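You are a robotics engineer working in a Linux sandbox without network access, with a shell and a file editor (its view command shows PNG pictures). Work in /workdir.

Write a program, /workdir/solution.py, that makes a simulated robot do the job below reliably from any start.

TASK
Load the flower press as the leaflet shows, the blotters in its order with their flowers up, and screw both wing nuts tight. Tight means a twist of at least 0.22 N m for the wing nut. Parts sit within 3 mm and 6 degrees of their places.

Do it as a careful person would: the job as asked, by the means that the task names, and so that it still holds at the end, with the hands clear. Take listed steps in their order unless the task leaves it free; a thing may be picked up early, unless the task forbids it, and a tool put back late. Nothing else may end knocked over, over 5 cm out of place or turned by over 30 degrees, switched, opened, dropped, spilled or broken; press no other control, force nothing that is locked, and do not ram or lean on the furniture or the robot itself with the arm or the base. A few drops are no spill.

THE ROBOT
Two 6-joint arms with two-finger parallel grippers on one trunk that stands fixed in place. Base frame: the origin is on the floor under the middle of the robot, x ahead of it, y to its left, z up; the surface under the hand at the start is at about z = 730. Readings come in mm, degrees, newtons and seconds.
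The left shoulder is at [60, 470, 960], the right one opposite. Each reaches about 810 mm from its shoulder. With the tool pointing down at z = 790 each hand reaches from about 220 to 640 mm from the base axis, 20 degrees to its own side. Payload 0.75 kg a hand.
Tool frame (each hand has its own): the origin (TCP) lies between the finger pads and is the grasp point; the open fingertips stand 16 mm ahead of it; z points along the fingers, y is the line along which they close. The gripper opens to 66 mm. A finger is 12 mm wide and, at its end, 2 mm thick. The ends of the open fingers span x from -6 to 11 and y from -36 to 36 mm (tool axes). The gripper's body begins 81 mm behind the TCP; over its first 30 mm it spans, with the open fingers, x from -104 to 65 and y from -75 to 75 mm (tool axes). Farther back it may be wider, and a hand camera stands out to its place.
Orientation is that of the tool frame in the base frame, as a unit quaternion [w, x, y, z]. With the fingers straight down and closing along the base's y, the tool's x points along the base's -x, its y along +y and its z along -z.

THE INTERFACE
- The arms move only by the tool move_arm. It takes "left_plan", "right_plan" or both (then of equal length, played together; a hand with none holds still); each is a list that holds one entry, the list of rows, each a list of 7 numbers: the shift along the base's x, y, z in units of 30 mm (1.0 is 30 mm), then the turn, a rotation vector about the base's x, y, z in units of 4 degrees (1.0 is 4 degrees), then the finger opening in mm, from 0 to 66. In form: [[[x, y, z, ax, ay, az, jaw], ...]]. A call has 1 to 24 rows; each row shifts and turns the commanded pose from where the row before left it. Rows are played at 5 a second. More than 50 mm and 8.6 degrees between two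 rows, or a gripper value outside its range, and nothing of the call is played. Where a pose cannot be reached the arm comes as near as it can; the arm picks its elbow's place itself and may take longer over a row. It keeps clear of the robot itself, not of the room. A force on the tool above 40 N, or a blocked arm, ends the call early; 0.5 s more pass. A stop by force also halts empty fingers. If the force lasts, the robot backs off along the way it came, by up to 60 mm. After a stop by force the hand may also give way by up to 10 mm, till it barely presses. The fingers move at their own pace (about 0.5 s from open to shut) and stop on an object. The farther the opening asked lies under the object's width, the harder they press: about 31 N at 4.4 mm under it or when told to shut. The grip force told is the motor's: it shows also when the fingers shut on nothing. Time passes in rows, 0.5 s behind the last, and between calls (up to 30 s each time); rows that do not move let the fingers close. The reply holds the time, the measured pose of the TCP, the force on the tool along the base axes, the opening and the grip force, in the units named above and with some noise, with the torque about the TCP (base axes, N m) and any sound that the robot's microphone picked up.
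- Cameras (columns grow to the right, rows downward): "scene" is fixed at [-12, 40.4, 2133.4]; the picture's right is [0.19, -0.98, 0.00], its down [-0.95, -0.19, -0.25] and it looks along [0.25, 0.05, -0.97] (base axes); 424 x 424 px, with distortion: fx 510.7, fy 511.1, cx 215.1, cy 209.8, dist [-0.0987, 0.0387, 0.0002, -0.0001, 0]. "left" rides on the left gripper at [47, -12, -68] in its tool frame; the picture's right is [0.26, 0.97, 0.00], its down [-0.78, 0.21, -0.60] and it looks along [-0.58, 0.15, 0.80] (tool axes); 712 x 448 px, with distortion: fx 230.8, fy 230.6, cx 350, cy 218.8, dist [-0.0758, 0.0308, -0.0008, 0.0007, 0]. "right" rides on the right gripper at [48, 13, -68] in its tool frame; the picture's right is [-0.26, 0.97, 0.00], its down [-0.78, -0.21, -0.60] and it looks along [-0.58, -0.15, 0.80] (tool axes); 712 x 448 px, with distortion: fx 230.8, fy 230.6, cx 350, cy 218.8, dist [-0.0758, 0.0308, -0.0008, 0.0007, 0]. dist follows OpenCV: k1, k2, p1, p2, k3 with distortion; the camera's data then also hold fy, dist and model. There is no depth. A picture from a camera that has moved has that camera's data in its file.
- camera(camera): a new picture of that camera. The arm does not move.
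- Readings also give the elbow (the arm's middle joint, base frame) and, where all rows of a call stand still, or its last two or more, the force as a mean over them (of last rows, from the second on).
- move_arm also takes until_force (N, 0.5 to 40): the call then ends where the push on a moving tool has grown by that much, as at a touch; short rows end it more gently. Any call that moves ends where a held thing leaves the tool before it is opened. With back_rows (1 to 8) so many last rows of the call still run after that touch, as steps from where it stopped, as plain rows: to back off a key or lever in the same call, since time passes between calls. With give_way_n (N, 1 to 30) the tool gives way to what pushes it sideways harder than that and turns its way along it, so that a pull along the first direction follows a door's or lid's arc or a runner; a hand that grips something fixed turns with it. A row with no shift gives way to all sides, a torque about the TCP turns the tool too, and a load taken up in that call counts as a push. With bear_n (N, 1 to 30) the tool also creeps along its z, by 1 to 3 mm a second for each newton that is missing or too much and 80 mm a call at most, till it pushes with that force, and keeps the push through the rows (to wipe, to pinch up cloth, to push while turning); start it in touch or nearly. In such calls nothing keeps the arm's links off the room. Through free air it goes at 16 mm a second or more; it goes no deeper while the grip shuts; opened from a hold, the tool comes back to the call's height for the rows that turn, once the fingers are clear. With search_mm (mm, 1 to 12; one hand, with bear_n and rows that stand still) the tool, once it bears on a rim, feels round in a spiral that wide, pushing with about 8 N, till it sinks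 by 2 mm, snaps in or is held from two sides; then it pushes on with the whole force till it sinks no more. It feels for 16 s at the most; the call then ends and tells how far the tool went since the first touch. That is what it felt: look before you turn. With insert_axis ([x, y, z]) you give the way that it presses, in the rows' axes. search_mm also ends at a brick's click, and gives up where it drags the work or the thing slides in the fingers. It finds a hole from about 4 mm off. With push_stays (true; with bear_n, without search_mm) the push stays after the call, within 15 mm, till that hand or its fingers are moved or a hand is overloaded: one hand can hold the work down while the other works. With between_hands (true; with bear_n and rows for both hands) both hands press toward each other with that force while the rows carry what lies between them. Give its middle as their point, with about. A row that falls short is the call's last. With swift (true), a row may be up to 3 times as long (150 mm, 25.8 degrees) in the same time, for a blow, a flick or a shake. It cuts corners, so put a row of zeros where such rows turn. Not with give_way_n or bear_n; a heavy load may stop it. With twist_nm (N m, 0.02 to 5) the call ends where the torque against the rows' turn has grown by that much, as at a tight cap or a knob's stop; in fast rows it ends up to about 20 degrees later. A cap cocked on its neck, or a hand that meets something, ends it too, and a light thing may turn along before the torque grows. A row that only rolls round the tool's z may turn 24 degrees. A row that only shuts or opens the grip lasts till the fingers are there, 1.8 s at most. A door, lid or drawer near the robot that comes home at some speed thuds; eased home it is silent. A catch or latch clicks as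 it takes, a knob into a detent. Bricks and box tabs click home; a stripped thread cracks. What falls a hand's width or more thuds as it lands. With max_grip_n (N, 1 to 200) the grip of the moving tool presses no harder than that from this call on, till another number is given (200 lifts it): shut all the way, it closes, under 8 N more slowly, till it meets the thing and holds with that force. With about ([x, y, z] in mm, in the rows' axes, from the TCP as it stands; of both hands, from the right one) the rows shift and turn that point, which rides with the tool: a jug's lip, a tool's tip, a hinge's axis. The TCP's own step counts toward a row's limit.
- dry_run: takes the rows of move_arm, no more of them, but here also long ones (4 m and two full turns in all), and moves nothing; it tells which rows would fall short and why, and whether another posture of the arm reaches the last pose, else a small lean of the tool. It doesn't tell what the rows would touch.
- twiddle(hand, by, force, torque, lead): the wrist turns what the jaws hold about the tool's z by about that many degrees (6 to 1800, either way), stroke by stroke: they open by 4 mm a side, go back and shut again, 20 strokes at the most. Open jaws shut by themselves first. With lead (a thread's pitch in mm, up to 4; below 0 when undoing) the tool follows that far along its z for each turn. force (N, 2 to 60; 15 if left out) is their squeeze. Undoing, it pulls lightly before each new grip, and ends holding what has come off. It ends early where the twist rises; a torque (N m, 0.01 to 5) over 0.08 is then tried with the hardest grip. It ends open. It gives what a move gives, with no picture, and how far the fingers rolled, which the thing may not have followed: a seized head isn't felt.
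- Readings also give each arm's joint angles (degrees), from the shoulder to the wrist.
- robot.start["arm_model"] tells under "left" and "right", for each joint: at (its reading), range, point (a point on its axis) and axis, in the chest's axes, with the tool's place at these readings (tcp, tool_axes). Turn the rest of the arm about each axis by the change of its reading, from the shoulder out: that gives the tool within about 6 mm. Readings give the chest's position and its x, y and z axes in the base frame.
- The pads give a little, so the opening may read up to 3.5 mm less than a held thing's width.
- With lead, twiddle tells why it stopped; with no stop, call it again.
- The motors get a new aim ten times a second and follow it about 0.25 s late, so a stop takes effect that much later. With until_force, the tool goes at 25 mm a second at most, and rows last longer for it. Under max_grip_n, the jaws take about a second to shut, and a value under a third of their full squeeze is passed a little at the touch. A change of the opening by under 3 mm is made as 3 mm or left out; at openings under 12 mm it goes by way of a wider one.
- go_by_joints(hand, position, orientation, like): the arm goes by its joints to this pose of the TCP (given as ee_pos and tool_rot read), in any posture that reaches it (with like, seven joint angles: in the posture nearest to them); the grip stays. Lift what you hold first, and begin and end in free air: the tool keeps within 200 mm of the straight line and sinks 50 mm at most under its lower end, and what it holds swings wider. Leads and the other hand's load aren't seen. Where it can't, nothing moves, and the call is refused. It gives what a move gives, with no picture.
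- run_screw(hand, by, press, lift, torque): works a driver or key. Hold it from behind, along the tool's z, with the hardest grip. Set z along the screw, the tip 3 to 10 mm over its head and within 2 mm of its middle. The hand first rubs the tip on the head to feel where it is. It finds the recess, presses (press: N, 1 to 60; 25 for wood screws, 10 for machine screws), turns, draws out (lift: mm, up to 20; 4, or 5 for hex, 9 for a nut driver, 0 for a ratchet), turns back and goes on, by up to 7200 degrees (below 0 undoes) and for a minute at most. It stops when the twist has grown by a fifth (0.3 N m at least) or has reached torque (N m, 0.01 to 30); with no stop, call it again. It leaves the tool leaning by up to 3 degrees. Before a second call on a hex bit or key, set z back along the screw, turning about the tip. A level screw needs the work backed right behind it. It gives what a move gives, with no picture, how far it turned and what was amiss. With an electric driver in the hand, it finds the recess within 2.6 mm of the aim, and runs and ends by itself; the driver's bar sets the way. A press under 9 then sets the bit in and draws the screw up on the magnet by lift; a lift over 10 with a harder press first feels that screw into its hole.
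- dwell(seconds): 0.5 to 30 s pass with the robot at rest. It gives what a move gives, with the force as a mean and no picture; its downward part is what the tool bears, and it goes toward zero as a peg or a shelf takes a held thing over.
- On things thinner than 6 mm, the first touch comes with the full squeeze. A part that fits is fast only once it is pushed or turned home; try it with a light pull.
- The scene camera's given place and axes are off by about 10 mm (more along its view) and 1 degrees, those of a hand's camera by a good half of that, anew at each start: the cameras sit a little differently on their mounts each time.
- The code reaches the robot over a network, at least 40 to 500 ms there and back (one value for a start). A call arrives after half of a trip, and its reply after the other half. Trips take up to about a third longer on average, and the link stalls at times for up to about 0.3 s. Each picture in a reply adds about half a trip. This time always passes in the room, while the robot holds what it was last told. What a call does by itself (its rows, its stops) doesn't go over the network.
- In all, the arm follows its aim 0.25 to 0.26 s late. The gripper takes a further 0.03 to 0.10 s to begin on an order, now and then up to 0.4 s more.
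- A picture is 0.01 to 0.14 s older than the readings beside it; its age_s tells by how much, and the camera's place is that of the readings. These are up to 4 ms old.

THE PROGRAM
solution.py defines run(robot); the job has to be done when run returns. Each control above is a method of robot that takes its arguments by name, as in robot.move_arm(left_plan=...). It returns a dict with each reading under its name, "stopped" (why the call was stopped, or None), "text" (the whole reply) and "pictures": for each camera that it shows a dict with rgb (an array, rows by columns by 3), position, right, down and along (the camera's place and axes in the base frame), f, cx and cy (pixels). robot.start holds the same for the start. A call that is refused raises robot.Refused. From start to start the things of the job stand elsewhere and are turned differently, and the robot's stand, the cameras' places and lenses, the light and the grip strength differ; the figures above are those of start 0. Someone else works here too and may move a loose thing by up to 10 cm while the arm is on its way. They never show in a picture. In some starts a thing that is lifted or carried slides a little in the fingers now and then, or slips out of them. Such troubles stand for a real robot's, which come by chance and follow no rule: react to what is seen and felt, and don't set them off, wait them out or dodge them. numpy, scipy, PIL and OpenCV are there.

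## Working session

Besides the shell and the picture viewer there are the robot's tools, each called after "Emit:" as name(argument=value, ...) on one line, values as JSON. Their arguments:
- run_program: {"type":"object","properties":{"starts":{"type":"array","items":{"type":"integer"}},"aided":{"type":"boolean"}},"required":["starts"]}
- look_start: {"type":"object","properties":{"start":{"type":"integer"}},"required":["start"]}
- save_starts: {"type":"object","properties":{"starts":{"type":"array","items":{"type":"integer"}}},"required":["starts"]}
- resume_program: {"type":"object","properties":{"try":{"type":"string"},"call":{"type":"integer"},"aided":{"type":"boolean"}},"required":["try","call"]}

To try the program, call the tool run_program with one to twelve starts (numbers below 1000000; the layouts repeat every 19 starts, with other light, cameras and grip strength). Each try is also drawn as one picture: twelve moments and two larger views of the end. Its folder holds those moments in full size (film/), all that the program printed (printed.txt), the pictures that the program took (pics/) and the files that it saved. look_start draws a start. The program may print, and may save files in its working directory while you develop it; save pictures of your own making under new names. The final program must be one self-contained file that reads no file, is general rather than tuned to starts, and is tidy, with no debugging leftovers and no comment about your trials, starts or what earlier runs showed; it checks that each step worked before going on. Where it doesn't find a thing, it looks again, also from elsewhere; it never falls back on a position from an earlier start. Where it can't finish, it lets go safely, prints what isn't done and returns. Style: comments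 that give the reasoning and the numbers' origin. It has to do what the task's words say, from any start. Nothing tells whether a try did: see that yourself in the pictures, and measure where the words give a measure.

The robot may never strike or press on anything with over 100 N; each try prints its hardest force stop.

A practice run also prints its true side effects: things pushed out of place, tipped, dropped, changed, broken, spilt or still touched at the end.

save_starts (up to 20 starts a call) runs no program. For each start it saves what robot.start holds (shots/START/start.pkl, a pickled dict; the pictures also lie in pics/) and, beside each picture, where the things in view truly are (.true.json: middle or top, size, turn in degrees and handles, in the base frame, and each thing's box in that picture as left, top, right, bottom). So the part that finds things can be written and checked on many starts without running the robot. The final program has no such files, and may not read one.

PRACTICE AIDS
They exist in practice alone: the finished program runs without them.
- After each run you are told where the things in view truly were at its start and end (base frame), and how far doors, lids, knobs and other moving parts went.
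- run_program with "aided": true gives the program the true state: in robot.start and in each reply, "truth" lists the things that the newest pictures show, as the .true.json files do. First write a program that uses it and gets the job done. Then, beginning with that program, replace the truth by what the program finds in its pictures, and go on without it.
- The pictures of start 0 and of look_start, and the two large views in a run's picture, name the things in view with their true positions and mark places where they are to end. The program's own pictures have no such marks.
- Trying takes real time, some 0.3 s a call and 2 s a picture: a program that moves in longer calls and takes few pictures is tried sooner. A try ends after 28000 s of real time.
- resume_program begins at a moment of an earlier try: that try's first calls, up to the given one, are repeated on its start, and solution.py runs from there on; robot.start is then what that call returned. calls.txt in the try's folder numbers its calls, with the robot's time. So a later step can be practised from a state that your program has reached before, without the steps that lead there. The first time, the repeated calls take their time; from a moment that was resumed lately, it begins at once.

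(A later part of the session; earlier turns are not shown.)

View /workdir/tmp/b.png

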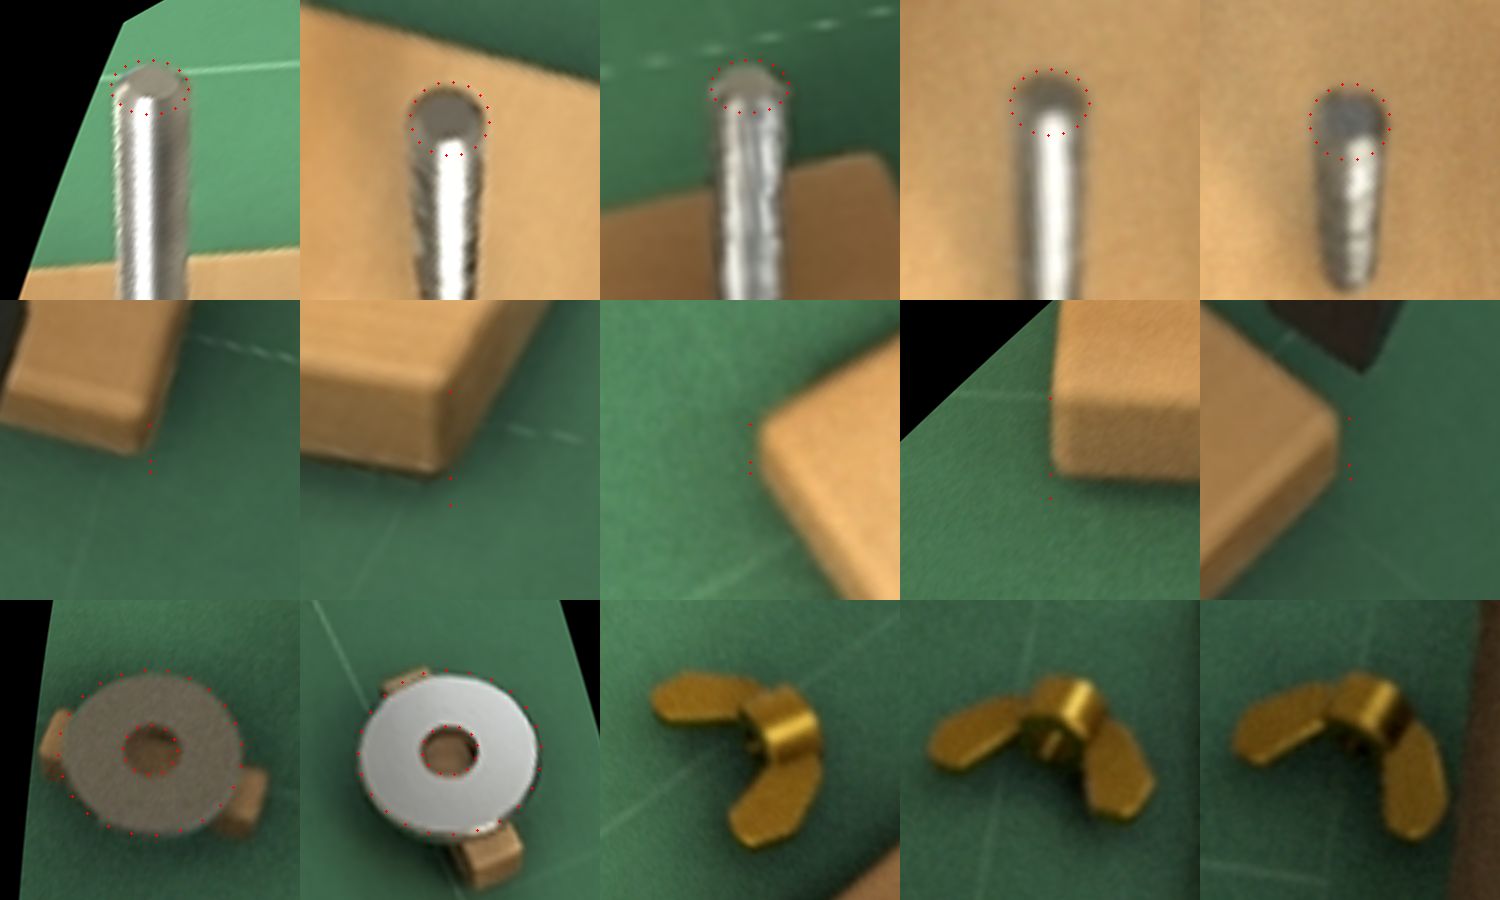

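```bash
cd /workdir && ls -la . src dev tmp runs | head -100
```

```text
.:
total 48
drwxr-xr-x  9 agent agent 4096 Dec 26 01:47 .
drwxr-xr-x 22 root  root  4096 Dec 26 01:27 ..
drwxr-xr-x  2 agent agent 4096 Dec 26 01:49 dev
drwxr-xr-x  2 agent agent 4096 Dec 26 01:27 pics
drwxr-xr-x  7 agent agent 4096 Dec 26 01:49 runs
drwxr-xr-x 21 agent agent 4096 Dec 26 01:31 shots
-rw-r--r--  1 agent agent 7356 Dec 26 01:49 solution.py
drwxr-xr-x  2 agent agent 4096 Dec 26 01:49 src
drwxr-xr-x  3 agent agent 4096 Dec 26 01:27 start0
drwxr-xr-x  2 agent agent 4096 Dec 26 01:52 tmp

dev:
total 28
drwxr-xr-x 2 agent agent 4096 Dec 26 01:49 .
drwxr-xr-x 9 agent agent 4096 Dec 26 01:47 ..
-rw-r--r-- 1 agent agent 2153 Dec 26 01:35 exp1.py
-rw-r--r-- 1 agent agent 1595 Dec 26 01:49 exp2.py
-rw-r--r-- 1 agent agent 1655 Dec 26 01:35 kin.py
-rw-r--r-- 1 agent agent 1074 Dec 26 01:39 plot.py
-rw-r--r-- 1 agent agent 4050 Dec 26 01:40 trk0.py

runs:
total 28
drwxr-xr-x 7 agent agent 4096 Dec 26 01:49 .
drwxr-xr-x 9 agent agent 4096 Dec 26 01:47 ..
drwxr-xr-x 3 agent agent 4096 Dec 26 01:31 002_start1
drwxr-xr-x 4 agent agent 4096 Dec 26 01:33 003_start1
drwxr-xr-x 4 agent agent 4096 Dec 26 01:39 004_start1
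drwxr-xr-x 4 agent agent 4096 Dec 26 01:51 005_start11
drwxr-xr-x 4 agent agent 4096 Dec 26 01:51 005_start2

src:
total 28
drwxr-xr-x 2 agent agent  4096 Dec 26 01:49 .
drwxr-xr-x 9 agent agent  4096 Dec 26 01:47 ..
-rw-r--r-- 1 agent agent  2529 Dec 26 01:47 10_geom.py
-rw-r--r-- 1 agent agent 10467 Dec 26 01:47 20_vision.py
-rw-r--r-- 1 agent agent  3232 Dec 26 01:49 30_chain.py

tmp:
total 6480
drwxr-xr-x 2 agent agent    4096 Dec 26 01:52 .
drwxr-xr-x 9 agent agent    4096 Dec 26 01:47 ..
-rw-r--r-- 1 agent agent   27412 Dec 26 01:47 V.pkl
-rw-r--r-- 1 agent agent   27446 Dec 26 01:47 V2.pkl
-rw-r--r-- 1 agent agent  117682 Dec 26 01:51 a.png
-rw-r--r-- 1 agent agent     926 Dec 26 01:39 an1.py
-rw-r--r-- 1 agent agent    1558 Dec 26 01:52 an10.py
-rw-r--r-- 1 agent agent     832 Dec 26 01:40 an2.py
-rw-r--r-- 1 agent agent    1827 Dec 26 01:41 an3.py
-rw-r--r-- 1 agent agent    1008 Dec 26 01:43 an4.py
-rw-r--r-- 1 agent agent    3406 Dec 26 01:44 an5.py
-rw-r--r-- 1 agent agent    1744 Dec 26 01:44 an6.py
-rw-r--r-- 1 agent agent    1541 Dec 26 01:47 an7.py
-rw-r--r-- 1 agent agent    3570 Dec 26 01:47 an8.py
-rw-r--r-- 1 agent agent    1557 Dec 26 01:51 an9.py
-rw-r--r-- 1 agent agent 1120212 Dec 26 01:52 b.png
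-rw-r--r-- 1 agent agent 2860757 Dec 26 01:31 sc0.png
-rw-r--r-- 1 agent agent 2421987 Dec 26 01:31 sc1.png
```

```bash
cd /workdir && cat src/10_geom.py src/20_vision.py src/30_chain.py
```

```text
import cv2
import numpy as np

HANDS = ("left", "right")
EX, EY, EZ = np.eye(3)
DOWN = np.diag([-1.0, 1.0, -1.0])  # fingers straight down, closing along the base's y


# ---------------------------------------------------------------- geometry (mm and degrees)

def rot(vec):
    """Rotation matrix of a rotation vector."""
    return cv2.Rodrigues(np.radians(np.asarray(vec, float)))[0]


def rotvec(R):
    """Rotation vector of a matrix; OpenCV rounds tiny turns to zero, so those go by the sine."""
    sine = np.array([R[2, 1] - R[1, 2], R[0, 2] - R[2, 0], R[1, 0] - R[0, 1]]) / 2
    if np.trace(R[:3, :3]) > 2.9999:
        return np.degrees(sine)
    return np.degrees(cv2.Rodrigues(np.ascontiguousarray(R[:3, :3]))[0].ravel())


def pose(R=np.eye(3), p=(0, 0, 0)):
    T = np.eye(4)
    T[:3, :3], T[:3, 3] = R, p
    return T


def inv(T):
    return pose(T[:3, :3].T, -T[:3, :3].T @ T[:3, 3])


def apply(T, points):
    return np.asarray(points, float) @ T[:3, :3].T + T[:3, 3]


def moved(T, step):
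    """T shifted by step[:3] and turned about its own origin by step[3:], in the outer axes."""
    return pose(rot(step[3:]) @ T[:3, :3], T[:3, 3] + step[:3])


def shifted(T, shift):
    return pose(T[:3, :3], T[:3, 3] + shift)


def gap(T, origin):
    """The step that takes origin to T: moved(origin, gap(T, origin)) is T."""
    return np.r_[T[:3, 3] - origin[:3, 3], rotvec(T[:3, :3] @ origin[:3, :3].T)]


def unit(v):
    return v / (np.linalg.norm(v, axis=-1, keepdims=True) + 1e-12)


def norm(v):
    return float(np.linalg.norm(v))


def wrap(angle, period=360.0):
    return (angle + period / 2) % period - period / 2


def heading(v):
    return float(np.degrees(np.arctan2(v[1], v[0])))


def angle_between(a, b):
    return float(np.degrees(np.arccos(np.clip(unit(a) @ unit(b), -1, 1))))


def nearest_rotation(M):
    u, _, vt = np.linalg.svd(np.asarray(M, float))
    return u @ vt


def from_quaternion(q):
    w, v = q[0], np.array(q[1:], float)
    return rot(unit(v) * 2 * np.degrees(np.arctan2(norm(v), w)))


def spread(shift, turn):
    """Covariance of a pose from the deviations of its shift and its turn."""
    return np.diag(np.r_[np.broadcast_to(shift, 3), np.broadcast_to(turn, 3)].astype(float) ** 2)


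def lever(arm):
    """How a step of a pose shows as a step of a point that rides on it, arm away."""
    x, y, z = np.radians(arm)
    A = np.eye(6)
    A[:3, 3:] = [[0, z, -y], [-z, 0, x], [y, -x, 0]]
    return A


def both_axes(R):
    return np.kron(np.eye(2), R[:3, :3])


# ---------------------------------------------------------------- pictures and edge fitting

def greenness(c):
    """About 0.3 on the mat in any light, 0.05 or less on everything that lies on it."""
    return (c[..., 1] - np.maximum(c[..., 0], c[..., 2])) / (c[..., 1] + 10)


def is_green(c):
    return greenness(c) > 0.15


def is_solid(c):
    return (greenness(c) < 0.10) & (c.max(-1) > 60)


def is_dark(c):
    return (c.max(-1) < 105) & (np.ptp(c, axis=-1) < 0.3 * c.max(-1) + 4)


def is_brass(c):
    """Brass has next to no blue; wood and card have 0.4 to 0.5 of their red."""
    return (c[..., 2] < 0.3 * c[..., 0]) & (c[..., 1] > 0.55 * c[..., 0]) & (c[..., 1] < 1.15 * c[..., 0])


# For each kind of edge: whether the colours just inside and just outside of it fit.
EDGE_TESTS = {
    "solid": lambda a, b: is_solid(a) & is_green(b),
    "mat": lambda a, b: is_green(a) & is_solid(b),
    "finger": lambda a, b: is_dark(a) & (b.max(-1) > a.max(-1) + 25),
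    "hole": lambda a, b: a.sum(-1) < 0.75 * b.sum(-1),
    "held": lambda a, b: is_solid(a) & ~is_dark(a) & ~is_dark(b),
}


class View:
    """A picture, with the pose T of its camera and that pose's covariance."""

    def __init__(self, picture):
        self.rgb = np.asarray(picture["rgb"])
        self.smooth = cv2.GaussianBlur(self.rgb.astype(np.float32), (0, 0), 0.7)
        axes = np.c_[picture["right"], picture["down"], picture["along"]]
        self.T = pose(nearest_rotation(axes), picture["position"])
        self.cov = spread(10, 4)
        self.focal = np.array([picture["f"], picture.get("fy", picture["f"])])
        self.centre = np.array([picture["cx"], picture["cy"]])
        self.dist = np.array(picture.get("dist", np.zeros(5)), float)
        self.size = np.array(self.rgb.shape[1::-1])

    def project(self, points, T=None):
        """Pixels of points; those behind the camera land far outside the picture."""
        T = self.T if T is None else T
        local = (points - T[:3, 3]) @ T[:3, :3]
        xy = local[..., :2] / np.maximum(local[..., 2:], 1e-3)
        xy = np.where(local[..., 2:] > 1, np.clip(xy, -5, 5), 5)
        x, y = xy[..., 0], xy[..., 1]
        k1, k2, p1, p2, k3 = self.dist
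        r2 = x * x + y * y
        radial = 1 + r2 * (k1 + r2 * (k2 + r2 * k3))
        u = x * radial + 2 * p1 * x * y + p2 * (r2 + 2 * x * x)
        v = y * radial + 2 * p2 * x * y + p1 * (r2 + 2 * y * y)
        return np.stack([u, v], -1) * self.focal + self.centre

    def rays(self, pixels):
        K = np.array([[self.focal[0], 0, self.centre[0]], [0, self.focal[1], self.centre[1]], [0, 0, 1]])
        xy = cv2.undistortPointsIter(np.array(pixels, float).reshape(-1, 1, 2), K, self.dist, None, None,
                                     (cv2.TERM_CRITERIA_COUNT, 30, 0))[:, 0]
        return unit(np.c_[xy, np.ones(len(xy))] @ self.T[:3, :3].T)

    def inside(self, pixels, margin=2):
        return ((pixels >= margin) & (pixels <= self.size - 1 - margin)).all(-1)

    def sample(self, pixels, image=None):
        """Interpolated values at an array of pixels of any shape."""
        image = self.smooth if image is None else image
        flat = np.asarray(pixels, np.float32).reshape(-1, 2)
        rows = np.zeros((len(flat) // 1024 + 1, 1024, 2), np.float32)  # remap wants a map under 32k a side
        rows.reshape(-1, 2)[:len(flat)] = np.clip(flat, -10, 5000)
        values = cv2.remap(image, rows, None, cv2.INTER_LINEAR, borderMode=cv2.BORDER_REPLICATE)
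        return values.reshape(-1, *image.shape[2:])[:len(flat)].reshape(pixels.shape[:-1] + image.shape[2:])

    def find_edges(self, kind, pixels, normals, reach):
        """Search along each normal for an edge of this kind: (offset in pixels, found)."""
        t = np.arange(-reach - 3, reach + 3.1, 0.5)
        line = pixels[:, None] + normals[:, None] * t[None, :, None]
        if kind == "line":
            # The grid is faint, so average along it; a line is a ridge in the red, on green.
            along = (normals[:, ::-1] * [1, -1])[:, None]
            colours = np.mean([self.sample(line + along * k) for k in (-3, -1.5, 0, 1.5, 3)], 0)
            level = colours[..., 0] + colours[..., 1] + colours[..., 2]
            sides = level[:, 1:-11], level[:, 11:-1]
            strength = level[:, 6:-6] - (sides[0] + sides[1]) / 2
            fits = is_green(colours[:, :-12]) & is_green(colours[:, 12:])
            fits &= level[:, 6:-6] - np.maximum(*sides) > 0.012 * level[:, 6:-6] + 2
        else:
            colours = self.sample(line)
            strength = np.linalg.norm(colours[:, 7:-5] - colours[:, 5:-7], axis=2)
            fits = EDGE_TESTS[kind](colours[:, :-12], colours[:, 12:]) & (strength > 5)
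        t = t[6:-6]
        peak = np.zeros_like(fits)
        peak[:, 1:-1] = (strength[:, 1:-1] >= strength[:, :-2]) & (strength[:, 1:-1] >= strength[:, 2:])
        score = np.where(fits & peak, strength, 0) * np.exp(-0.5 * (t / reach) ** 2)
        best, rows = np.clip(score.argmax(1), 1, len(t) - 2), np.arange(len(pixels))
        before, at, after = (strength[rows, best + k] for k in (-1, 0, 1))
        fraction = np.clip((before - after) / np.minimum(2 * (before - 2 * at + after), -1e-6), -1, 1)
        offset = t[best] + fraction / 2
        return offset, (score[rows, best] > 0) & self.inside(pixels + normals * offset[:, None], 3)


def segment(kind, start, end, outward, step):
    """Samples of a straight edge: (kind, points, tangents, outward directions)."""
    start, end = np.array(start, float), np.array(end, float)
    count = max(2, int(norm(end - start) / step))
    points = start + (np.arange(count)[:, None] + 0.5) / count * (end - start)
    return kind, points, np.tile(unit(end - start), (count, 1)), np.tile(np.array(outward, float), (count, 1))


def ring(count):
    angles = (np.arange(count) + 0.5) * 2 * np.pi / count
    return np.c_[np.cos(angles), np.sin(angles), np.zeros(count)]


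def circle(kind, centre, radius, count):
    radial = ring(count)
    return kind, np.array(centre, float) + radius * radial, np.cross(EZ, radial), radial


def box_outline(kind, half, low, high, eye, step):
    """Silhouette of an upright box seen from above: the lower edge of a side that shows, else the upper."""
    edges = []
    for axis in (0, 1):
        for side in (-1, 1):
            outward, along = side * np.eye(3)[axis], np.eye(3)[1 - axis] * (half[1 - axis] - 2)
            middle = outward * half[axis] + EZ * (low if eye[axis] * side > half[axis] else high)
            edges.append(segment(kind, middle - along, middle + along, outward, step))
    return edges


class Body:
    """A rigid thing with a pose T, that pose's covariance, and edges(eye) in its own frame."""

    def __init__(self, T, cov):
        self.T, self.cov = T, cov
        self.seen = self.expected = 0  # edge samples that the last fit matched, and had in view

    def edges(self, eye):
        raise NotImplementedError


def match_edges(view, body, reach):
    """Pair the body's edge samples with edges in the picture: (points, pixels, normals), samples in view."""
    edges = body.edges(apply(inv(body.T), view.T[:3, 3]))
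    eye, matches, in_view = inv(body.T) @ view.T, [], 0
    for kind in sorted({edge[0] for edge in edges}):
        points, tangents, outward = (np.vstack([e[k] for e in edges if e[0] == kind]) for k in (1, 2, 3))
        pixels = view.project(points, eye)
        normals = unit(view.project(points + 0.1 * tangents, eye) - pixels)[:, ::-1] * [1, -1]
        normals *= np.sign(((view.project(points + 0.1 * outward, eye) - pixels) * normals).sum(1))[:, None]
        keep = view.inside(pixels, 3)
        if keep.any():
            points, pixels, normals = points[keep], pixels[keep], normals[keep]
            offset, found = view.find_edges(kind, pixels, normals, reach)
            matches.append((points[found], (pixels + normals * offset[:, None])[found], normals[found]))
            in_view += keep.sum()
    if not matches:
        return (np.zeros((0, 3)), np.zeros((0, 2)), np.zeros((0, 2))), 0
    return tuple(np.vstack([m[k] for m in matches]) for k in range(3)), in_view


def fit(views, bodies, reaches):
    """Adjust the poses of views and bodies to the edges in the pictures, searching ever closer.

    The poses and covariances at the call are the priors. Covariances are left as they are;
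    the information matrix of the result is returned, views first.
    """
    items = list(views) + list(bodies)
    priors = [item.T.copy() for item in items]
    prior_weight = np.zeros((6 * len(items),) * 2)
    for k, item in enumerate(items):
        prior_weight[6 * k:6 * k + 6, 6 * k:6 * k + 6] = np.linalg.inv(item.cov)
    for reach in reaches:
        pairs = [(i, len(views) + j, *match_edges(view, body, reach))
                 for i, view in enumerate(views) for j, body in enumerate(bodies)]
        for _ in range(3):
            H = prior_weight.copy()
            slope = prior_weight @ np.concatenate([gap(item.T, prior) for item, prior in zip(items, priors)])
            for body in bodies:
                body.seen = body.expected = 0
            for i, j, (points, pixels, normals), in_view in pairs:
                view, body = items[i], items[j]
                body.expected += in_view
                if not len(points):
                    continue
                world = apply(body.T, points)
                probes = world + 0.01 * np.r_[np.zeros((1, 3)), np.eye(3)][:, None]
                errors = ((view.project(probes) - pixels) * normals).sum(-1)
                error, gradient = errors[0], (errors[1:] - errors[0]).T / 0.01
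                jacobian = np.hstack([-gradient, -np.radians(np.cross(world - view.T[:3, 3], gradient)),
                                      gradient, np.radians(np.cross(world - body.T[:3, 3], gradient))])
                # Edges are found to 0.2 px, but neighbours err alike: count each as 0.6 px.
                weight = 1 / (1 + (error / max(0.7, reach / 4)) ** 2) ** 2 / max(0.6, reach / 6) ** 2
                index = np.r_[6 * i:6 * i + 6, 6 * j:6 * j + 6]
                H[np.ix_(index, index)] += jacobian.T @ (weight[:, None] * jacobian)
                slope[index] += jacobian.T @ (weight * error)
                body.seen += int((abs(error) < 1).sum())
            for item, step in zip(items, -np.linalg.solve(H, slope).reshape(-1, 6)):
                item.T = moved(item.T, step)
    return H


# ---------------------------------------------------------------- one arm's geometry

def turn_between(axis, u, v):
    """The turn about axis that takes u towards v."""
    return float(np.degrees(np.arctan2(axis @ np.cross(u, v), u @ v - (axis @ u) * (axis @ v))))


class Chain:
    """Kinematics from arm_model: base turn, shoulder, elbow and a wrist whose three axes meet."""

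    def __init__(self, start, hand):
        model = start["arm_model"][hand]
        self.used = [k for k, axis in enumerate(model["axis"]) if norm(axis) > 0.5]
        chest = pose(nearest_rotation(np.transpose(start["chest axes"])), start["chest position"])
        self.home = np.array(model["at"], float)[self.used]
        self.limits = np.array(model["range"], float)[self.used]
        self.points = apply(chest, np.array(model["point"])[self.used])
        self.axes = unit(np.array(model["axis"])[self.used] @ chest[:3, :3].T)
        self.tool = chest @ pose(nearest_rotation(np.transpose(model["tool_axes"])), model["tcp"])
        self.shoulder, elbow, wrist = self.points[[1, 2, 4]]
        self.upper, self.fore = elbow - self.shoulder, wrist - elbow
        self.wrist_in_tool = apply(inv(self.tool), wrist)

    def forward(self, q):
        """The tool's pose, and its step for a degree of each joint."""
        T, axes, points = np.eye(4), [], []
        for axis, point, angle in zip(self.axes, self.points, q - self.home):
            axes.append(T[:3, :3] @ axis)
            points.append(apply(T, point))
            R = rot(axis * angle)
            T = T @ pose(R, point - R @ point)
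        T = T @ self.tool
        return T, np.vstack([np.radians(np.cross(axes, T[:3, 3] - np.array(points))).T, np.transpose(axes)])

    def stretch(self, T):
        """How far the wrist is from the shoulder."""
        return norm(apply(T, self.wrist_in_tool) - self.shoulder)

    def inverse(self, T):
        """Joint angles for a pose, elbow up and wrist bent down; beyond reach the arm is straight."""
        a, wrist = self.axes, apply(T, self.wrist_in_tool) - self.shoulder
        upper, fore = norm(self.upper), norm(self.fore)
        bend = np.degrees(np.arccos(np.clip((wrist @ wrist - upper ** 2 - fore ** 2) / (2 * upper * fore), -1, 1)))
        bend_now = turn_between(a[2], self.upper, self.fore)
        d2 = np.sign(bend_now) * bend - bend_now
        d0 = turn_between(a[0], self.upper + self.fore, wrist)
        d1 = turn_between(a[1], self.upper + rot(a[2] * d2) @ self.fore, rot(-a[0] * d0) @ wrist)
        rest = (rot(a[0] * d0) @ rot(a[1] * d1) @ rot(a[2] * d2)).T @ T[:3, :3] @ self.tool[:3, :3].T
        pitch_now = turn_between(a[4], a[3], a[5])
        d4 = np.sign(pitch_now) * angle_between(a[3], rest @ a[5]) - pitch_now
        d3 = turn_between(a[3], rot(a[4] * d4) @ a[5], rest @ a[5])
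        d5 = turn_between(a[5], a[4], (rot(a[3] * d3) @ rot(a[4] * d4)).T @ rest @ a[4])
        q = wrap(self.home + [d0, d1, d2, d3, d4, d5])
        if bend > 5:  # the model's figures are rounded, so its axes meet only to 0.1 mm
            reached, jacobian = self.forward(q)
            q = q + np.linalg.solve(jacobian.T @ jacobian + 1e-3 * np.eye(6), jacobian.T @ gap(T, reached))
        return q
```

```bash
cd /workdir && cat tmp/an7.py tmp/an8.py tmp/an5.py tmp/an10.py dev/exp2.py dev/plot.py; cat shots/0/pics/*scene*.true.json | head -c 5000
```

```text
import sys,json,glob,pickle,time
for f in ('src/10_geom.py','src/20_vision.py'): exec(open(f).read())
np.set_printoptions(suppress=True,linewidth=200,precision=2)
class Mat(Body):
    def edges(s,eye):
        return [segment('line',[x,-400,0],[x,400,0],EX,8) for x in range(-150,151,50)]+[segment('line',[-150,y,0],[150,y,0],EY,8) for y in (-400,-350,-250,-150,-50,50,150,250,350,400)]
class Box(Body):
    def __init__(s,c,size):
        Body.__init__(s,pose(p=c),spread(.01,.01));s.size=np.array(size)/2
    def edges(s,eye): return box_outline('solid',s.size,-s.size[2],s.size[2],eye,5)
def boxes(bx,by):
    B=[([bx+20,by,746],[80,210,14])]
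    for y,th in((280,(4,3.5,4,4)),(-280,(4,3.5,12,3.5))):
        for k in range(4): B.append(([bx+(k-1.5)*83,by+y,749+th[k]/2],[52,180,th[k]]))
    return [Box(*b) for b in B]
def load(f):
    p=json.load(open(f.replace('.png','.json')));p['rgb']=cv2.imread(f)[:,:,::-1].copy();return View(p)
fs=sorted(glob.glob('runs/003_start1/pics/*_right.png'))[1:]+sorted(glob.glob('runs/004_start1/pics/*_left.png'))[1:]
V=[];B=boxes(380,30);mat=Mat(pose(p=[380,30,739]),spread(.001,.001))
for f in fs:
    v=load(f);v.T0=v.T.copy();t=time.time();fit([v],B,(30,20,12,8,5,3));T1=v.T.copy();v.cov=spread(3,1)
    fit([v],B+[mat],(5,3,2));T2=v.T.copy()
    H=fit([v],[mat],(2,2))
    print(f[-14:],sum(b.seen for b in B),mat.seen,gap(v.T,T1),gap(v.T,T2),np.sqrt(np.diag(np.linalg.inv(H))[:6]),'%.1f'%(time.time()-t))
    if mat.seen>40: V.append((f,v.T0,v.T,H[:6,:6]))
pickle.dump(V,open('tmp/V.pkl','wb'))
exec(open('tmp/an7.py').read().split('V=[];')[0])
sys.path.insert(0,'dev')
from kin import Kin,J,qR
from scipy.optimize import least_squares
V=pickle.load(open('tmp/V.pkl','rb'))
mat=Mat(pose(p=[380,30,739]),spread(.001,.001))
views=[]
for f,T0,T,H in V:
    v=load(f);v.T=T;v.T0=T0;v.cov=spread(10,3);v.H=fit([v],[mat],(3,2,2))[:6,:6];v.f=f;v.n=mat.seen;views.append(v)
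pickle.dump([(v.f,v.T0,v.T,v.H) for v in views],open('tmp/V2.pkl','wb'))
S=pickle.load(open('runs/004_start1/log.pkl','rb'))['start'];K=Kin(S,'left')
X=pose(rot([-31.2,-24.0,72.4]),[47.4,-12.9,-68.1])
O=[(K.ik(v.T0@inv(X),[45,35,80,0,60,-40]),v) for v in views if 'left' in v.f and v.n>90]
def model(x,q): return pose(rot(x[9:12]),x[6:9])@K.fk(q+x[:6])@moved(X,x[12:18])
def res(x):
    R=[]
    for q,v in O:
        C=np.linalg.inv(v.H)+spread(.2,.06)
        R.append(np.linalg.solve(np.linalg.cholesky(C),gap(v.T,model(x,q))))
    return np.r_[np.concatenate(R),x/np.r_[[3]*6,[5]*3,[.5]*3,[5]*3,[.7]*3]]
s=least_squares(res,np.zeros(18),loss='soft_l1');print(s.x.reshape(-1,6),s.cost)
for q,v in O:
    print(v.f[-12:],q.round(),gap(v.T@inv(X),model(s.x,q)@inv(X)),'q',K.ik(inv(pose(rot(s.x[9:12]),s.x[6:9]))@v.T@inv(moved(X,s.x[12:18])),q)-q-s.x[:6])
# base dims
good=[v for v in views if v.n>120]
class Par(Body):
    def __init__(s,fn,g): Body.__init__(s,np.eye(4),None);s.fn=fn;s.g=np.array(g,float)
    def edges(s,eye): return s.fn(s.g,eye)
def pfit(fn,g,Ls=(5,3,2),maxd=260):
    b=Par(fn,g)
    for L in Ls:
        M=[]
        for v in good:
            for k,(kind,P,Tn,N) in enumerate(fn(b.g,v.T[:3,3])):
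                uv=v.project(P);n=unit(v.project(P+.1*Tn)-uv)[:,::-1]*[1,-1];n*=np.sign(((v.project(P+.1*N)-uv)*n).sum(1))[:,None]
                d,ok=v.find_edges(kind,uv,n,L);ok&=v.inside(uv,3)&(np.linalg.norm(P-v.T[:3,3],axis=1)<maxd)
                M.append((v,k,uv+n*d[:,None],n,ok))
        def r(g):
            E={id(v):fn(g,v.T[:3,3]) for v in good}
            return np.concatenate([((v.project(E[id(v)][k][1])-t)*n).sum(1)[ok] for v,k,t,n,ok in M])
        s=least_squares(r,b.g,loss='cauchy',f_scale=.5);b.g=s.x
    print(b.g,len(s.fun),np.median(abs(s.fun)))
def boxfn(n0,n1):
    def fn(g,eye):
        c=np.array([g[0],g[1],0]);half=g[2:4]/2;E=[]
        for axis in(0,1):
            for side in(-1,1):
                o=side*np.eye(3)[axis];al=np.eye(3)[1-axis]
                m=c+o*half[axis]+EZ*(g[4] if (eye-c)[axis]*side>(n0,n1)[axis]/2 else g[5])
                k,P,T,N=segment('solid',-al*((n0,n1)[1-axis]/2-4),al*((n0,n1)[1-axis]/2-4),o,5);E.append((k,P+m,T,N))
        return E
    return fn
pfit(boxfn(80,210),[400,30,80,210,739,755])
pfit(boxfn(52,180),[338.5,310,52,180,749,752.5])
pfit(boxfn(52,180),[338.5,-250,52,180,749,752.5])
pfit(boxfn(52,180),[421.5,310,52,180,749,753])
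pfit(boxfn(52,180),[421.5,-250,52,180,749,761])
def holes(g,eye): return [circle('hole',[g[0],g[1]+s*g[2],g[3]],g[4],16) for s in(-1,1)]
pfit(holes,[338.5,310,76,752.5,4]);pfit(holes,[338.5,-250,76,752.5,4]);pfit(holes,[421.5,310,76,753,4]);pfit(holes,[421.5,-250,76,761,4])
EDGE_TESTS['steel']=lambda a,b:(np.ptp(a,axis=-1)/(a.max(-1)+5)<np.ptp(b,axis=-1)/(b.max(-1)+5)-.12)
def bolts(g,eye):
    E=[]
    for s in(-1,1):
        c=np.array([g[0],g[1]+s*g[2],0]);w=unit(np.cross(EZ,eye-c))
        for t in(-1,1):
            k,P,T,N=segment('steel',[0,0,760],[0,0,800],w*t,2);E.append((k,P+c+w*t*g[3],T,N))
    return E
pfit(bolts,[400,30,76,3])
def washer(g,eye): return [circle('solid',g[:3],g[3],24)]
pfit(washer,[275,145,749,11]);pfit(washer,[275,-85,749,11])
import sys; sys.path.insert(0,'dev')
from trk0 import *
from scipy.optimize import least_squares
np.set_printoptions(suppress=True,linewidth=200,precision=3)
def finger(g,jaw):
    xa,xb,a,b,c,th,ya=g
    P=[];Tn=[];N=[];I=[]
    for s in(-1,1):
        y=s*jaw/2
        L=np.arange(3,32,1.5)[:,None]
        d=np.array([-a,s*ya,-1]);P.append(np.array([xb,y,16])+L*d);Tn.append(np.tile(d,(len(L),1)));N.append(np.tile([0,-s,0],(len(L),1)));I.append(np.zeros(len(L)))
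        d=np.array([b,s*c,-1]);P.append(np.array([xa,y+s*th,16])+L*d);Tn.append(np.tile(d,(len(L),1)));N.append(np.tile([.5,s*.5,.3],(len(L),1)));I.append(np.ones(len(L)))
        L=np.linspace(.25,.75,6)[:,None]
        P.append(np.array([xb,y,16])+L*[xa-xb,0,0]);Tn.append(np.tile([1,0,0],(len(L),1)));N.append(np.tile([0,-s,0],(len(L),1)));I.append(np.ones(len(L))*2)
    return np.vstack(P),np.vstack(Tn),np.vstack(N),np.concatenate(I)
def fsearch(pic,uv,n,L):
    t=np.arange(-L-3,L+3.1,.5); c=pic.at(uv[:,None]+n[:,None]*t[None,:,None])
    v=c.max(2); gr=(c[:,7:-5]-c[:,5:-7]).mean(2)
    ok=(v[:,:-12]<65)&(green(c[:,:-12])<.12)&(v[:,12:]>v[:,:-12]+30)
    t=t[6:-6]; sc=gr*ok*np.exp(-.5*(t/L)**2)
    i=np.clip(sc.argmax(1),1,len(t)-2); k=np.arange(len(i))
    a,b,cc=gr[k,i-1],gr[k,i],gr[k,i+1]
    off=np.clip(.5*(a-cc)/np.minimum(a-2*b+cc,-1e-6),-1,1)
    return t[i]+off*.5,sc[k,i]>3
XN={'left':T_(rv([-31.2,-24.0,72.4]),[47.4,-12.9,-68.1]),'right':T_(rv([-25.73,-33.39,100.82]),[47.2,12.7,-66.8])}
G=[]
D=pickle.load(open('runs/004_start1/log.pkl','rb'))
P=[e for e in D['log'] if e['k']=='pic']
G.append(('left',[(Pic(e['pic']),e['r']['left_opening']) for e in [P[0],P[8],P[13],P[-5],P[-4],P[-3],P[-1]]]))
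for i in range(19):
    S=pickle.load(open(f'shots/{i}/start.pkl','rb'))
    for h in XN: G.append((h,[(Pic(S['pictures'][h]),S[h+'_opening'])]))
g=np.array([6,-6,.25,.25,.5,1,0.]);x=np.zeros((len(G),6)); x[0,:3]=[7.4,-.5,-3.5]
def X(k,xx): return T_(rv(xx[3:])@XN[G[k][0]][:3,:3],XN[G[k][0]][:3,3]+xx[:3])
def measure(k,L):
    M=[]
    for pic,jaw in G[k][1]:
        Pp,Tn,N,I=finger(g,jaw);uv,n,ok=normals(pic,X(k,x[k]),Pp,Tn,N);d,o=fsearch(pic,uv,n,L);ok&=o
        if jaw<30 and G[k][0]=='left': ok[:len(ok)//2]&=I[:len(ok)//2]==1
        M.append((pic,jaw,uv+n*d[:,None],n,ok))
    return M
def rs(k,M,g,xx): return np.concatenate([((pic.proj(finger(g,jaw)[0],X(k,xx))-t)*n).sum(1)[ok] for pic,jaw,t,n,ok in M])
for L in(20,14,10,6,4,3,3):
    M=measure(0,L)
    s=least_squares(lambda v:np.r_[rs(0,M,np.r_[v[0],-v[0],v[2:7]],v[7:]),v[10:]/.3,v[6]*100],np.r_[g,x[0]],loss='cauchy',f_scale=L/6)
    g=s.x[:7].copy();g[1]=-g[0];x[0]=s.x[7:];print(g,x[0],np.median(abs(s.fun)),len(s.fun))
for k in range(1,len(G)):
    for L in(30,20,14,10,6,4,3):
        M=measure(k,L)
        s=least_squares(lambda v:np.r_[rs(k,M,g,v),v[3:]/.3,v[:3]/5],x[k],loss='cauchy',f_scale=L/6);x[k]=s.x
    print(k,G[k][0],x[k],'%.2f'%np.median(abs(s.fun)),len(s.fun))
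print(np.median(x[1::2],0),np.median(x[2::2],0),x.std(0))
ims=[]
for k,j in((0,0),(0,4),(0,5),(1,0),(2,0),(8,0)):
    pic,jaw=G[k][1][j]; im=cv2.resize((255*(pic.rgb[:,:,::-1]/255.)**.55).astype(np.uint8),None,fx=2,fy=2)
    for u in pic.proj(finger(g,jaw)[0],X(k,x[k])): cv2.circle(im,tuple((u*2+.5).round().astype(int).tolist()),1,(0,0,255),-1)
    ims.append(im[240:640,400:1040])
cv2.imwrite('tmp/b.png',np.vstack([np.hstack(ims[r*2:r*2+2]) for r in range(3)]))
exec(open('tmp/an7.py').read().split('V=[];')[0])
V=pickle.load(open('tmp/V2.pkl','rb'))
def crop(v,P,w=22,N=330,marks=None):
    # virtual pinhole looking at P, world up
    c=v.T[:3,3];z=unit(P-c);x=unit(np.cross(z,EZ));y=np.cross(z,x)
    g=(np.arange(N)+.5)/N*2*w-w
    W=P+x*g[None,:,None]+y*g[:,None,None]
    im=cv2.remap(v.rgb[:,:,::-1].copy(),v.project(W).astype(np.float32),None,cv2.INTER_CUBIC)
    if marks is not None:
        for m in marks:
            d=m-c;d=d/(d@z)*norm(P-c);cv2.circle(im,(int((d@x+w)/2/w*N),int((d@y+w)/2/w*N)),1,(0,0,255),-1)
    return im
views={}
for f,T0,T,H in V:
    v=load(f);v.T=T;views[f[-13:].lstrip('/')]=v
ims=[]
for n,y in(('010_right.png',106),('010_right.png',-46),('014_right.png',-46),('149_left.png',106),('161_left.png',106)):
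    ims.append(crop(views[n],np.array([400,y,802.]),12,300,np.r_[ring(16)*3+[400,y,809]]))
for n,p in(('016_right.png',(360,-75,747)),('020_right.png',(360,-75,747)),('149_left.png',(440,135,747)),('180_left.png',(360,135,747)),('014_right.png',(360,-75,747))):
    ims.append(crop(views[n],np.array(p,float),18,300,np.array([[p[0],p[1],z] for z in(739,743,755)])))
for n,p in(('180_left.png',(275,145,750)),('014_right.png',(275,-85,750))):
    ims.append(crop(views[n],np.array(p,float),18,300,np.r_[ring(24)*11+p,ring(12)*3.3+p]))
for n,p in(('154_left.png',(472,39,746)),('163_left.png',(472,39,746)),('180_left.png',(229,60,746))):
    ims.append(crop(views[n],np.array(p,float),24,300))
cv2.imwrite('tmp/b.png',np.vstack([np.hstack(ims[r*5:r*5+5]) for r in range(3)]))
import pickle
def run(robot):
    S=robot.start; LOG=[]
    rng=np.random.default_rng(1)
    for h in HANDS:
        sg=1 if h=='left' else -1
        C=Chain(S,h); Tc=pose(DOWN,S[h+'_ee_pos']); qc=C.inverse(Tc)
        def go(q,n,tag,still=0):
            nonlocal Tc,qc
            rows=[]
            for k in range(1,n+1):
                T=C.forward(qc+(q-qc)*k/n)[0]; g=gap(T,Tc); Tc=T
                rows.append([*(g[:3]/30),*(g[3:]/4),66])
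            rows+=[[0]*6+[66]]*still
            r=robot.move_arm(**{h+'_plan':[rows]}); qc=q
            LOG.append((h,tag,q.copy(),{k:v for k,v in r.items() if k!='pictures'}))
            if 'reach' in r['text'] or r['stopped']: print(r['text'])
        def dwell(t):
            r=robot.dwell(seconds=t);LOG.append((h,'dwell',qc.copy(),{k:v for k,v in r.items() if k!='pictures'}))
        for p,tilt in (([450,sg*80,860],10),([300,sg*280,860],0)):
            q0=C.inverse(pose(rot([-sg*tilt,0,0])@rot([0,0,-90*sg])@DOWN,p))
            go(q0,20,'big');dwell(.5);dwell(.5);dwell(3)
            for k in range(22):
                d=rng.choice([-1,1],6)*rng.uniform(.2,1,6)*[1.2,2.2,1.8,1.5,1.5,1.5]
                d-=.25*(qc-q0)
                go(qc+d,1 if k%2 else 3,'step')
                if k%5==0: dwell(.5)
        r=robot.dry_run(**{h+'_plan':[[[-4,0,-3,0,0,0,66],[0,0,-1,0,0,0,66],[30,0,0,0,0,0,66]]]});print(r)
        r=robot.dry_run(**{h+'_plan':[[[1,0,0,0,0,0,66]]]});print(r)
    try: print(open('/workdir/NOTES.md').read()[:30])
    except Exception as e: print(e)
    pickle.dump(dict(start=S,log=LOG),open('log.pkl','wb'))
import cv2,numpy as np
COL=[(200,80,0),(0,100,255),(0,160,0),(0,0,200),(160,0,160),(0,0,0)]
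def panels(P,fn,W=1300,H=170):
    """P: list of (title,[y or (x,y)], line?)"""
    out=[]
    for p in P:
        t,ser=p[:2]; line=p[2] if len(p)>2 else True
        im=np.full((H,W,3),255,np.uint8)
        ser=[(np.arange(len(s)),np.array(s)) if not isinstance(s,tuple) else (np.array(s[0]),np.array(s[1])) for s in ser]
        x0=min(s[0].min() for s in ser);x1=max(s[0].max() for s in ser)+1e-9;y0=min(s[1].min() for s in ser);y1=max(s[1].max() for s in ser)+1e-9
        for k,(x,y) in enumerate(ser):
            pts=np.c_[60+(x-x0)/(x1-x0)*(W-70),H-10-(y-y0)/(y1-y0)*(H-20)].astype(np.int32)
            if line: cv2.polylines(im,[pts],False,COL[k%6],1,cv2.LINE_AA)
            for q in pts: cv2.circle(im,tuple(map(int,q)),2,COL[k%6],-1)
        cv2.putText(im,'%.2f'%y1,(0,14),0,.4,(0,0,0));cv2.putText(im,'%.2f'%y0,(0,H-6),0,.4,(0,0,0));cv2.putText(im,t+' x:%.2f..%.2f'%(x0,x1),(0,H//2),0,.4,(0,0,0))
        im[-1]=128;out.append(im)
    cv2.imwrite(fn,np.vstack(out))
{"time_s": 0.0, "things": [{"name": "corrugated card", "centre": [255.0, 360.0, 751.0], "size": [180.0, 52.0, 4.0], "yaw": -90.0, "tilt": 0, "foot_top_z": [749.0, 753.0], "box": [76, 206, 143, 237]}, {"name": "white blotter", "centre": [339.0, -200.0, 751.0], "size": [180.0, 52.0, 4.0], "yaw": -90.0, "tilt": 0, "foot_top_z": [749.0, 752.0], "box": [281, 219, 323, 241]}, {"name": "corrugated card", "centre": [421.0, 360.0, 751.0], "size": [180.0, 52.0, 4.0], "yaw": -90.0, "tilt": 0, "foot_top_z": [749.0, 753.0], "box": [90, 152, 156, 180]}, {"name": "pink blotter", "centre": [505.0, -200.0, 751.0], "size": [180.0, 52.0, 4.0], "yaw": -90.0, "tilt": 0, "foot_top_z": [749.0, 752.0], "box": [290, 160, 354, 188]}, {"name": "corrugated card", "centre": [256.0, -200.0, 751.0], "size": [180.0, 52.0, 4.0], "yaw": -90.0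, "tilt": 0, "foot_top_z": [749.0, 753.0], "box": [276, 243, 344, 275]}, {"name": "blue blotter", "centre": [338.0, 360.0, 751.0], "size": [180.0, 52.0, 4.0], "yaw": -90.0, "tilt": 0, "foot_top_z": [749.0, 752.0], "box": [83, 179, 149, 208]}, {"name": "corrugated card", "centre": [504.0, 360.0, 751.0], "size": [180.0, 52.0, 4.0], "yaw": -90.0, "tilt": 0, "foot_top_z": [749.0, 753.0], "box": [98, 125, 162, 153]}, {"name": "press top board", "centre": [422.0, -200.0, 755.0], "size": [180.0, 52.0, 12.0], "yaw": -90.0, "tilt": 0, "foot_top_z": [749.0, 761.0], "box": [306, 189, 352, 217]}, {"name": "washer", "centre": [275.0, 195.0, 748.0], "size": [22.0, 22.0, 3.0], "yaw": -90.0, "tilt": 0, "foot_top_z": [747.0, 750.0], "box": [165, 222, 173, 230]}, {"name": "washer", "centre": [275.0, -35.0, 748.0], "size": [22.0, 22.0, 3.0], "yaw": -90.0, "tilt": 0, "foot_top_z": [747.0, 750.0], "box": [247, 237, 256, 245]}, {"name": "wing nut", "centre": [323.0, 68.0, 746.0], "size": [36.0, 14.0, 20.0], "yaw": -44.0, "tilt": 90, "foot_top_z": [739.0, 753.0], "box": [213, 214, 224, 224]}, {"name": "wing nut", "centre": [389.0, 223.0, 746.0], "size": [36.0, 14.0, 20.0], "yaw": -169.0, "tilt": 90, "foot_top_z": [739.0, 753.0], "box": [164, 179, 171, 192]}, {"name": "press base", "centre": [400.0, 80.0, 774.0], "size": [210.0, 80.0, 70.0], "yaw": -90.0, "tilt": 0, "foot_top_z": [739.0, 809.0], "box": [179, 170, 256, 211]}, {"name": "green craft board", "centre": [380.0, 80.0, 739.0], "size": [820.0, 340.0, 19.0], "yaw": -90.0, "tilt": 0, "foot_top_z": [730.0, 749.0], "box": [61, 121, 366, 285]}]}
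```

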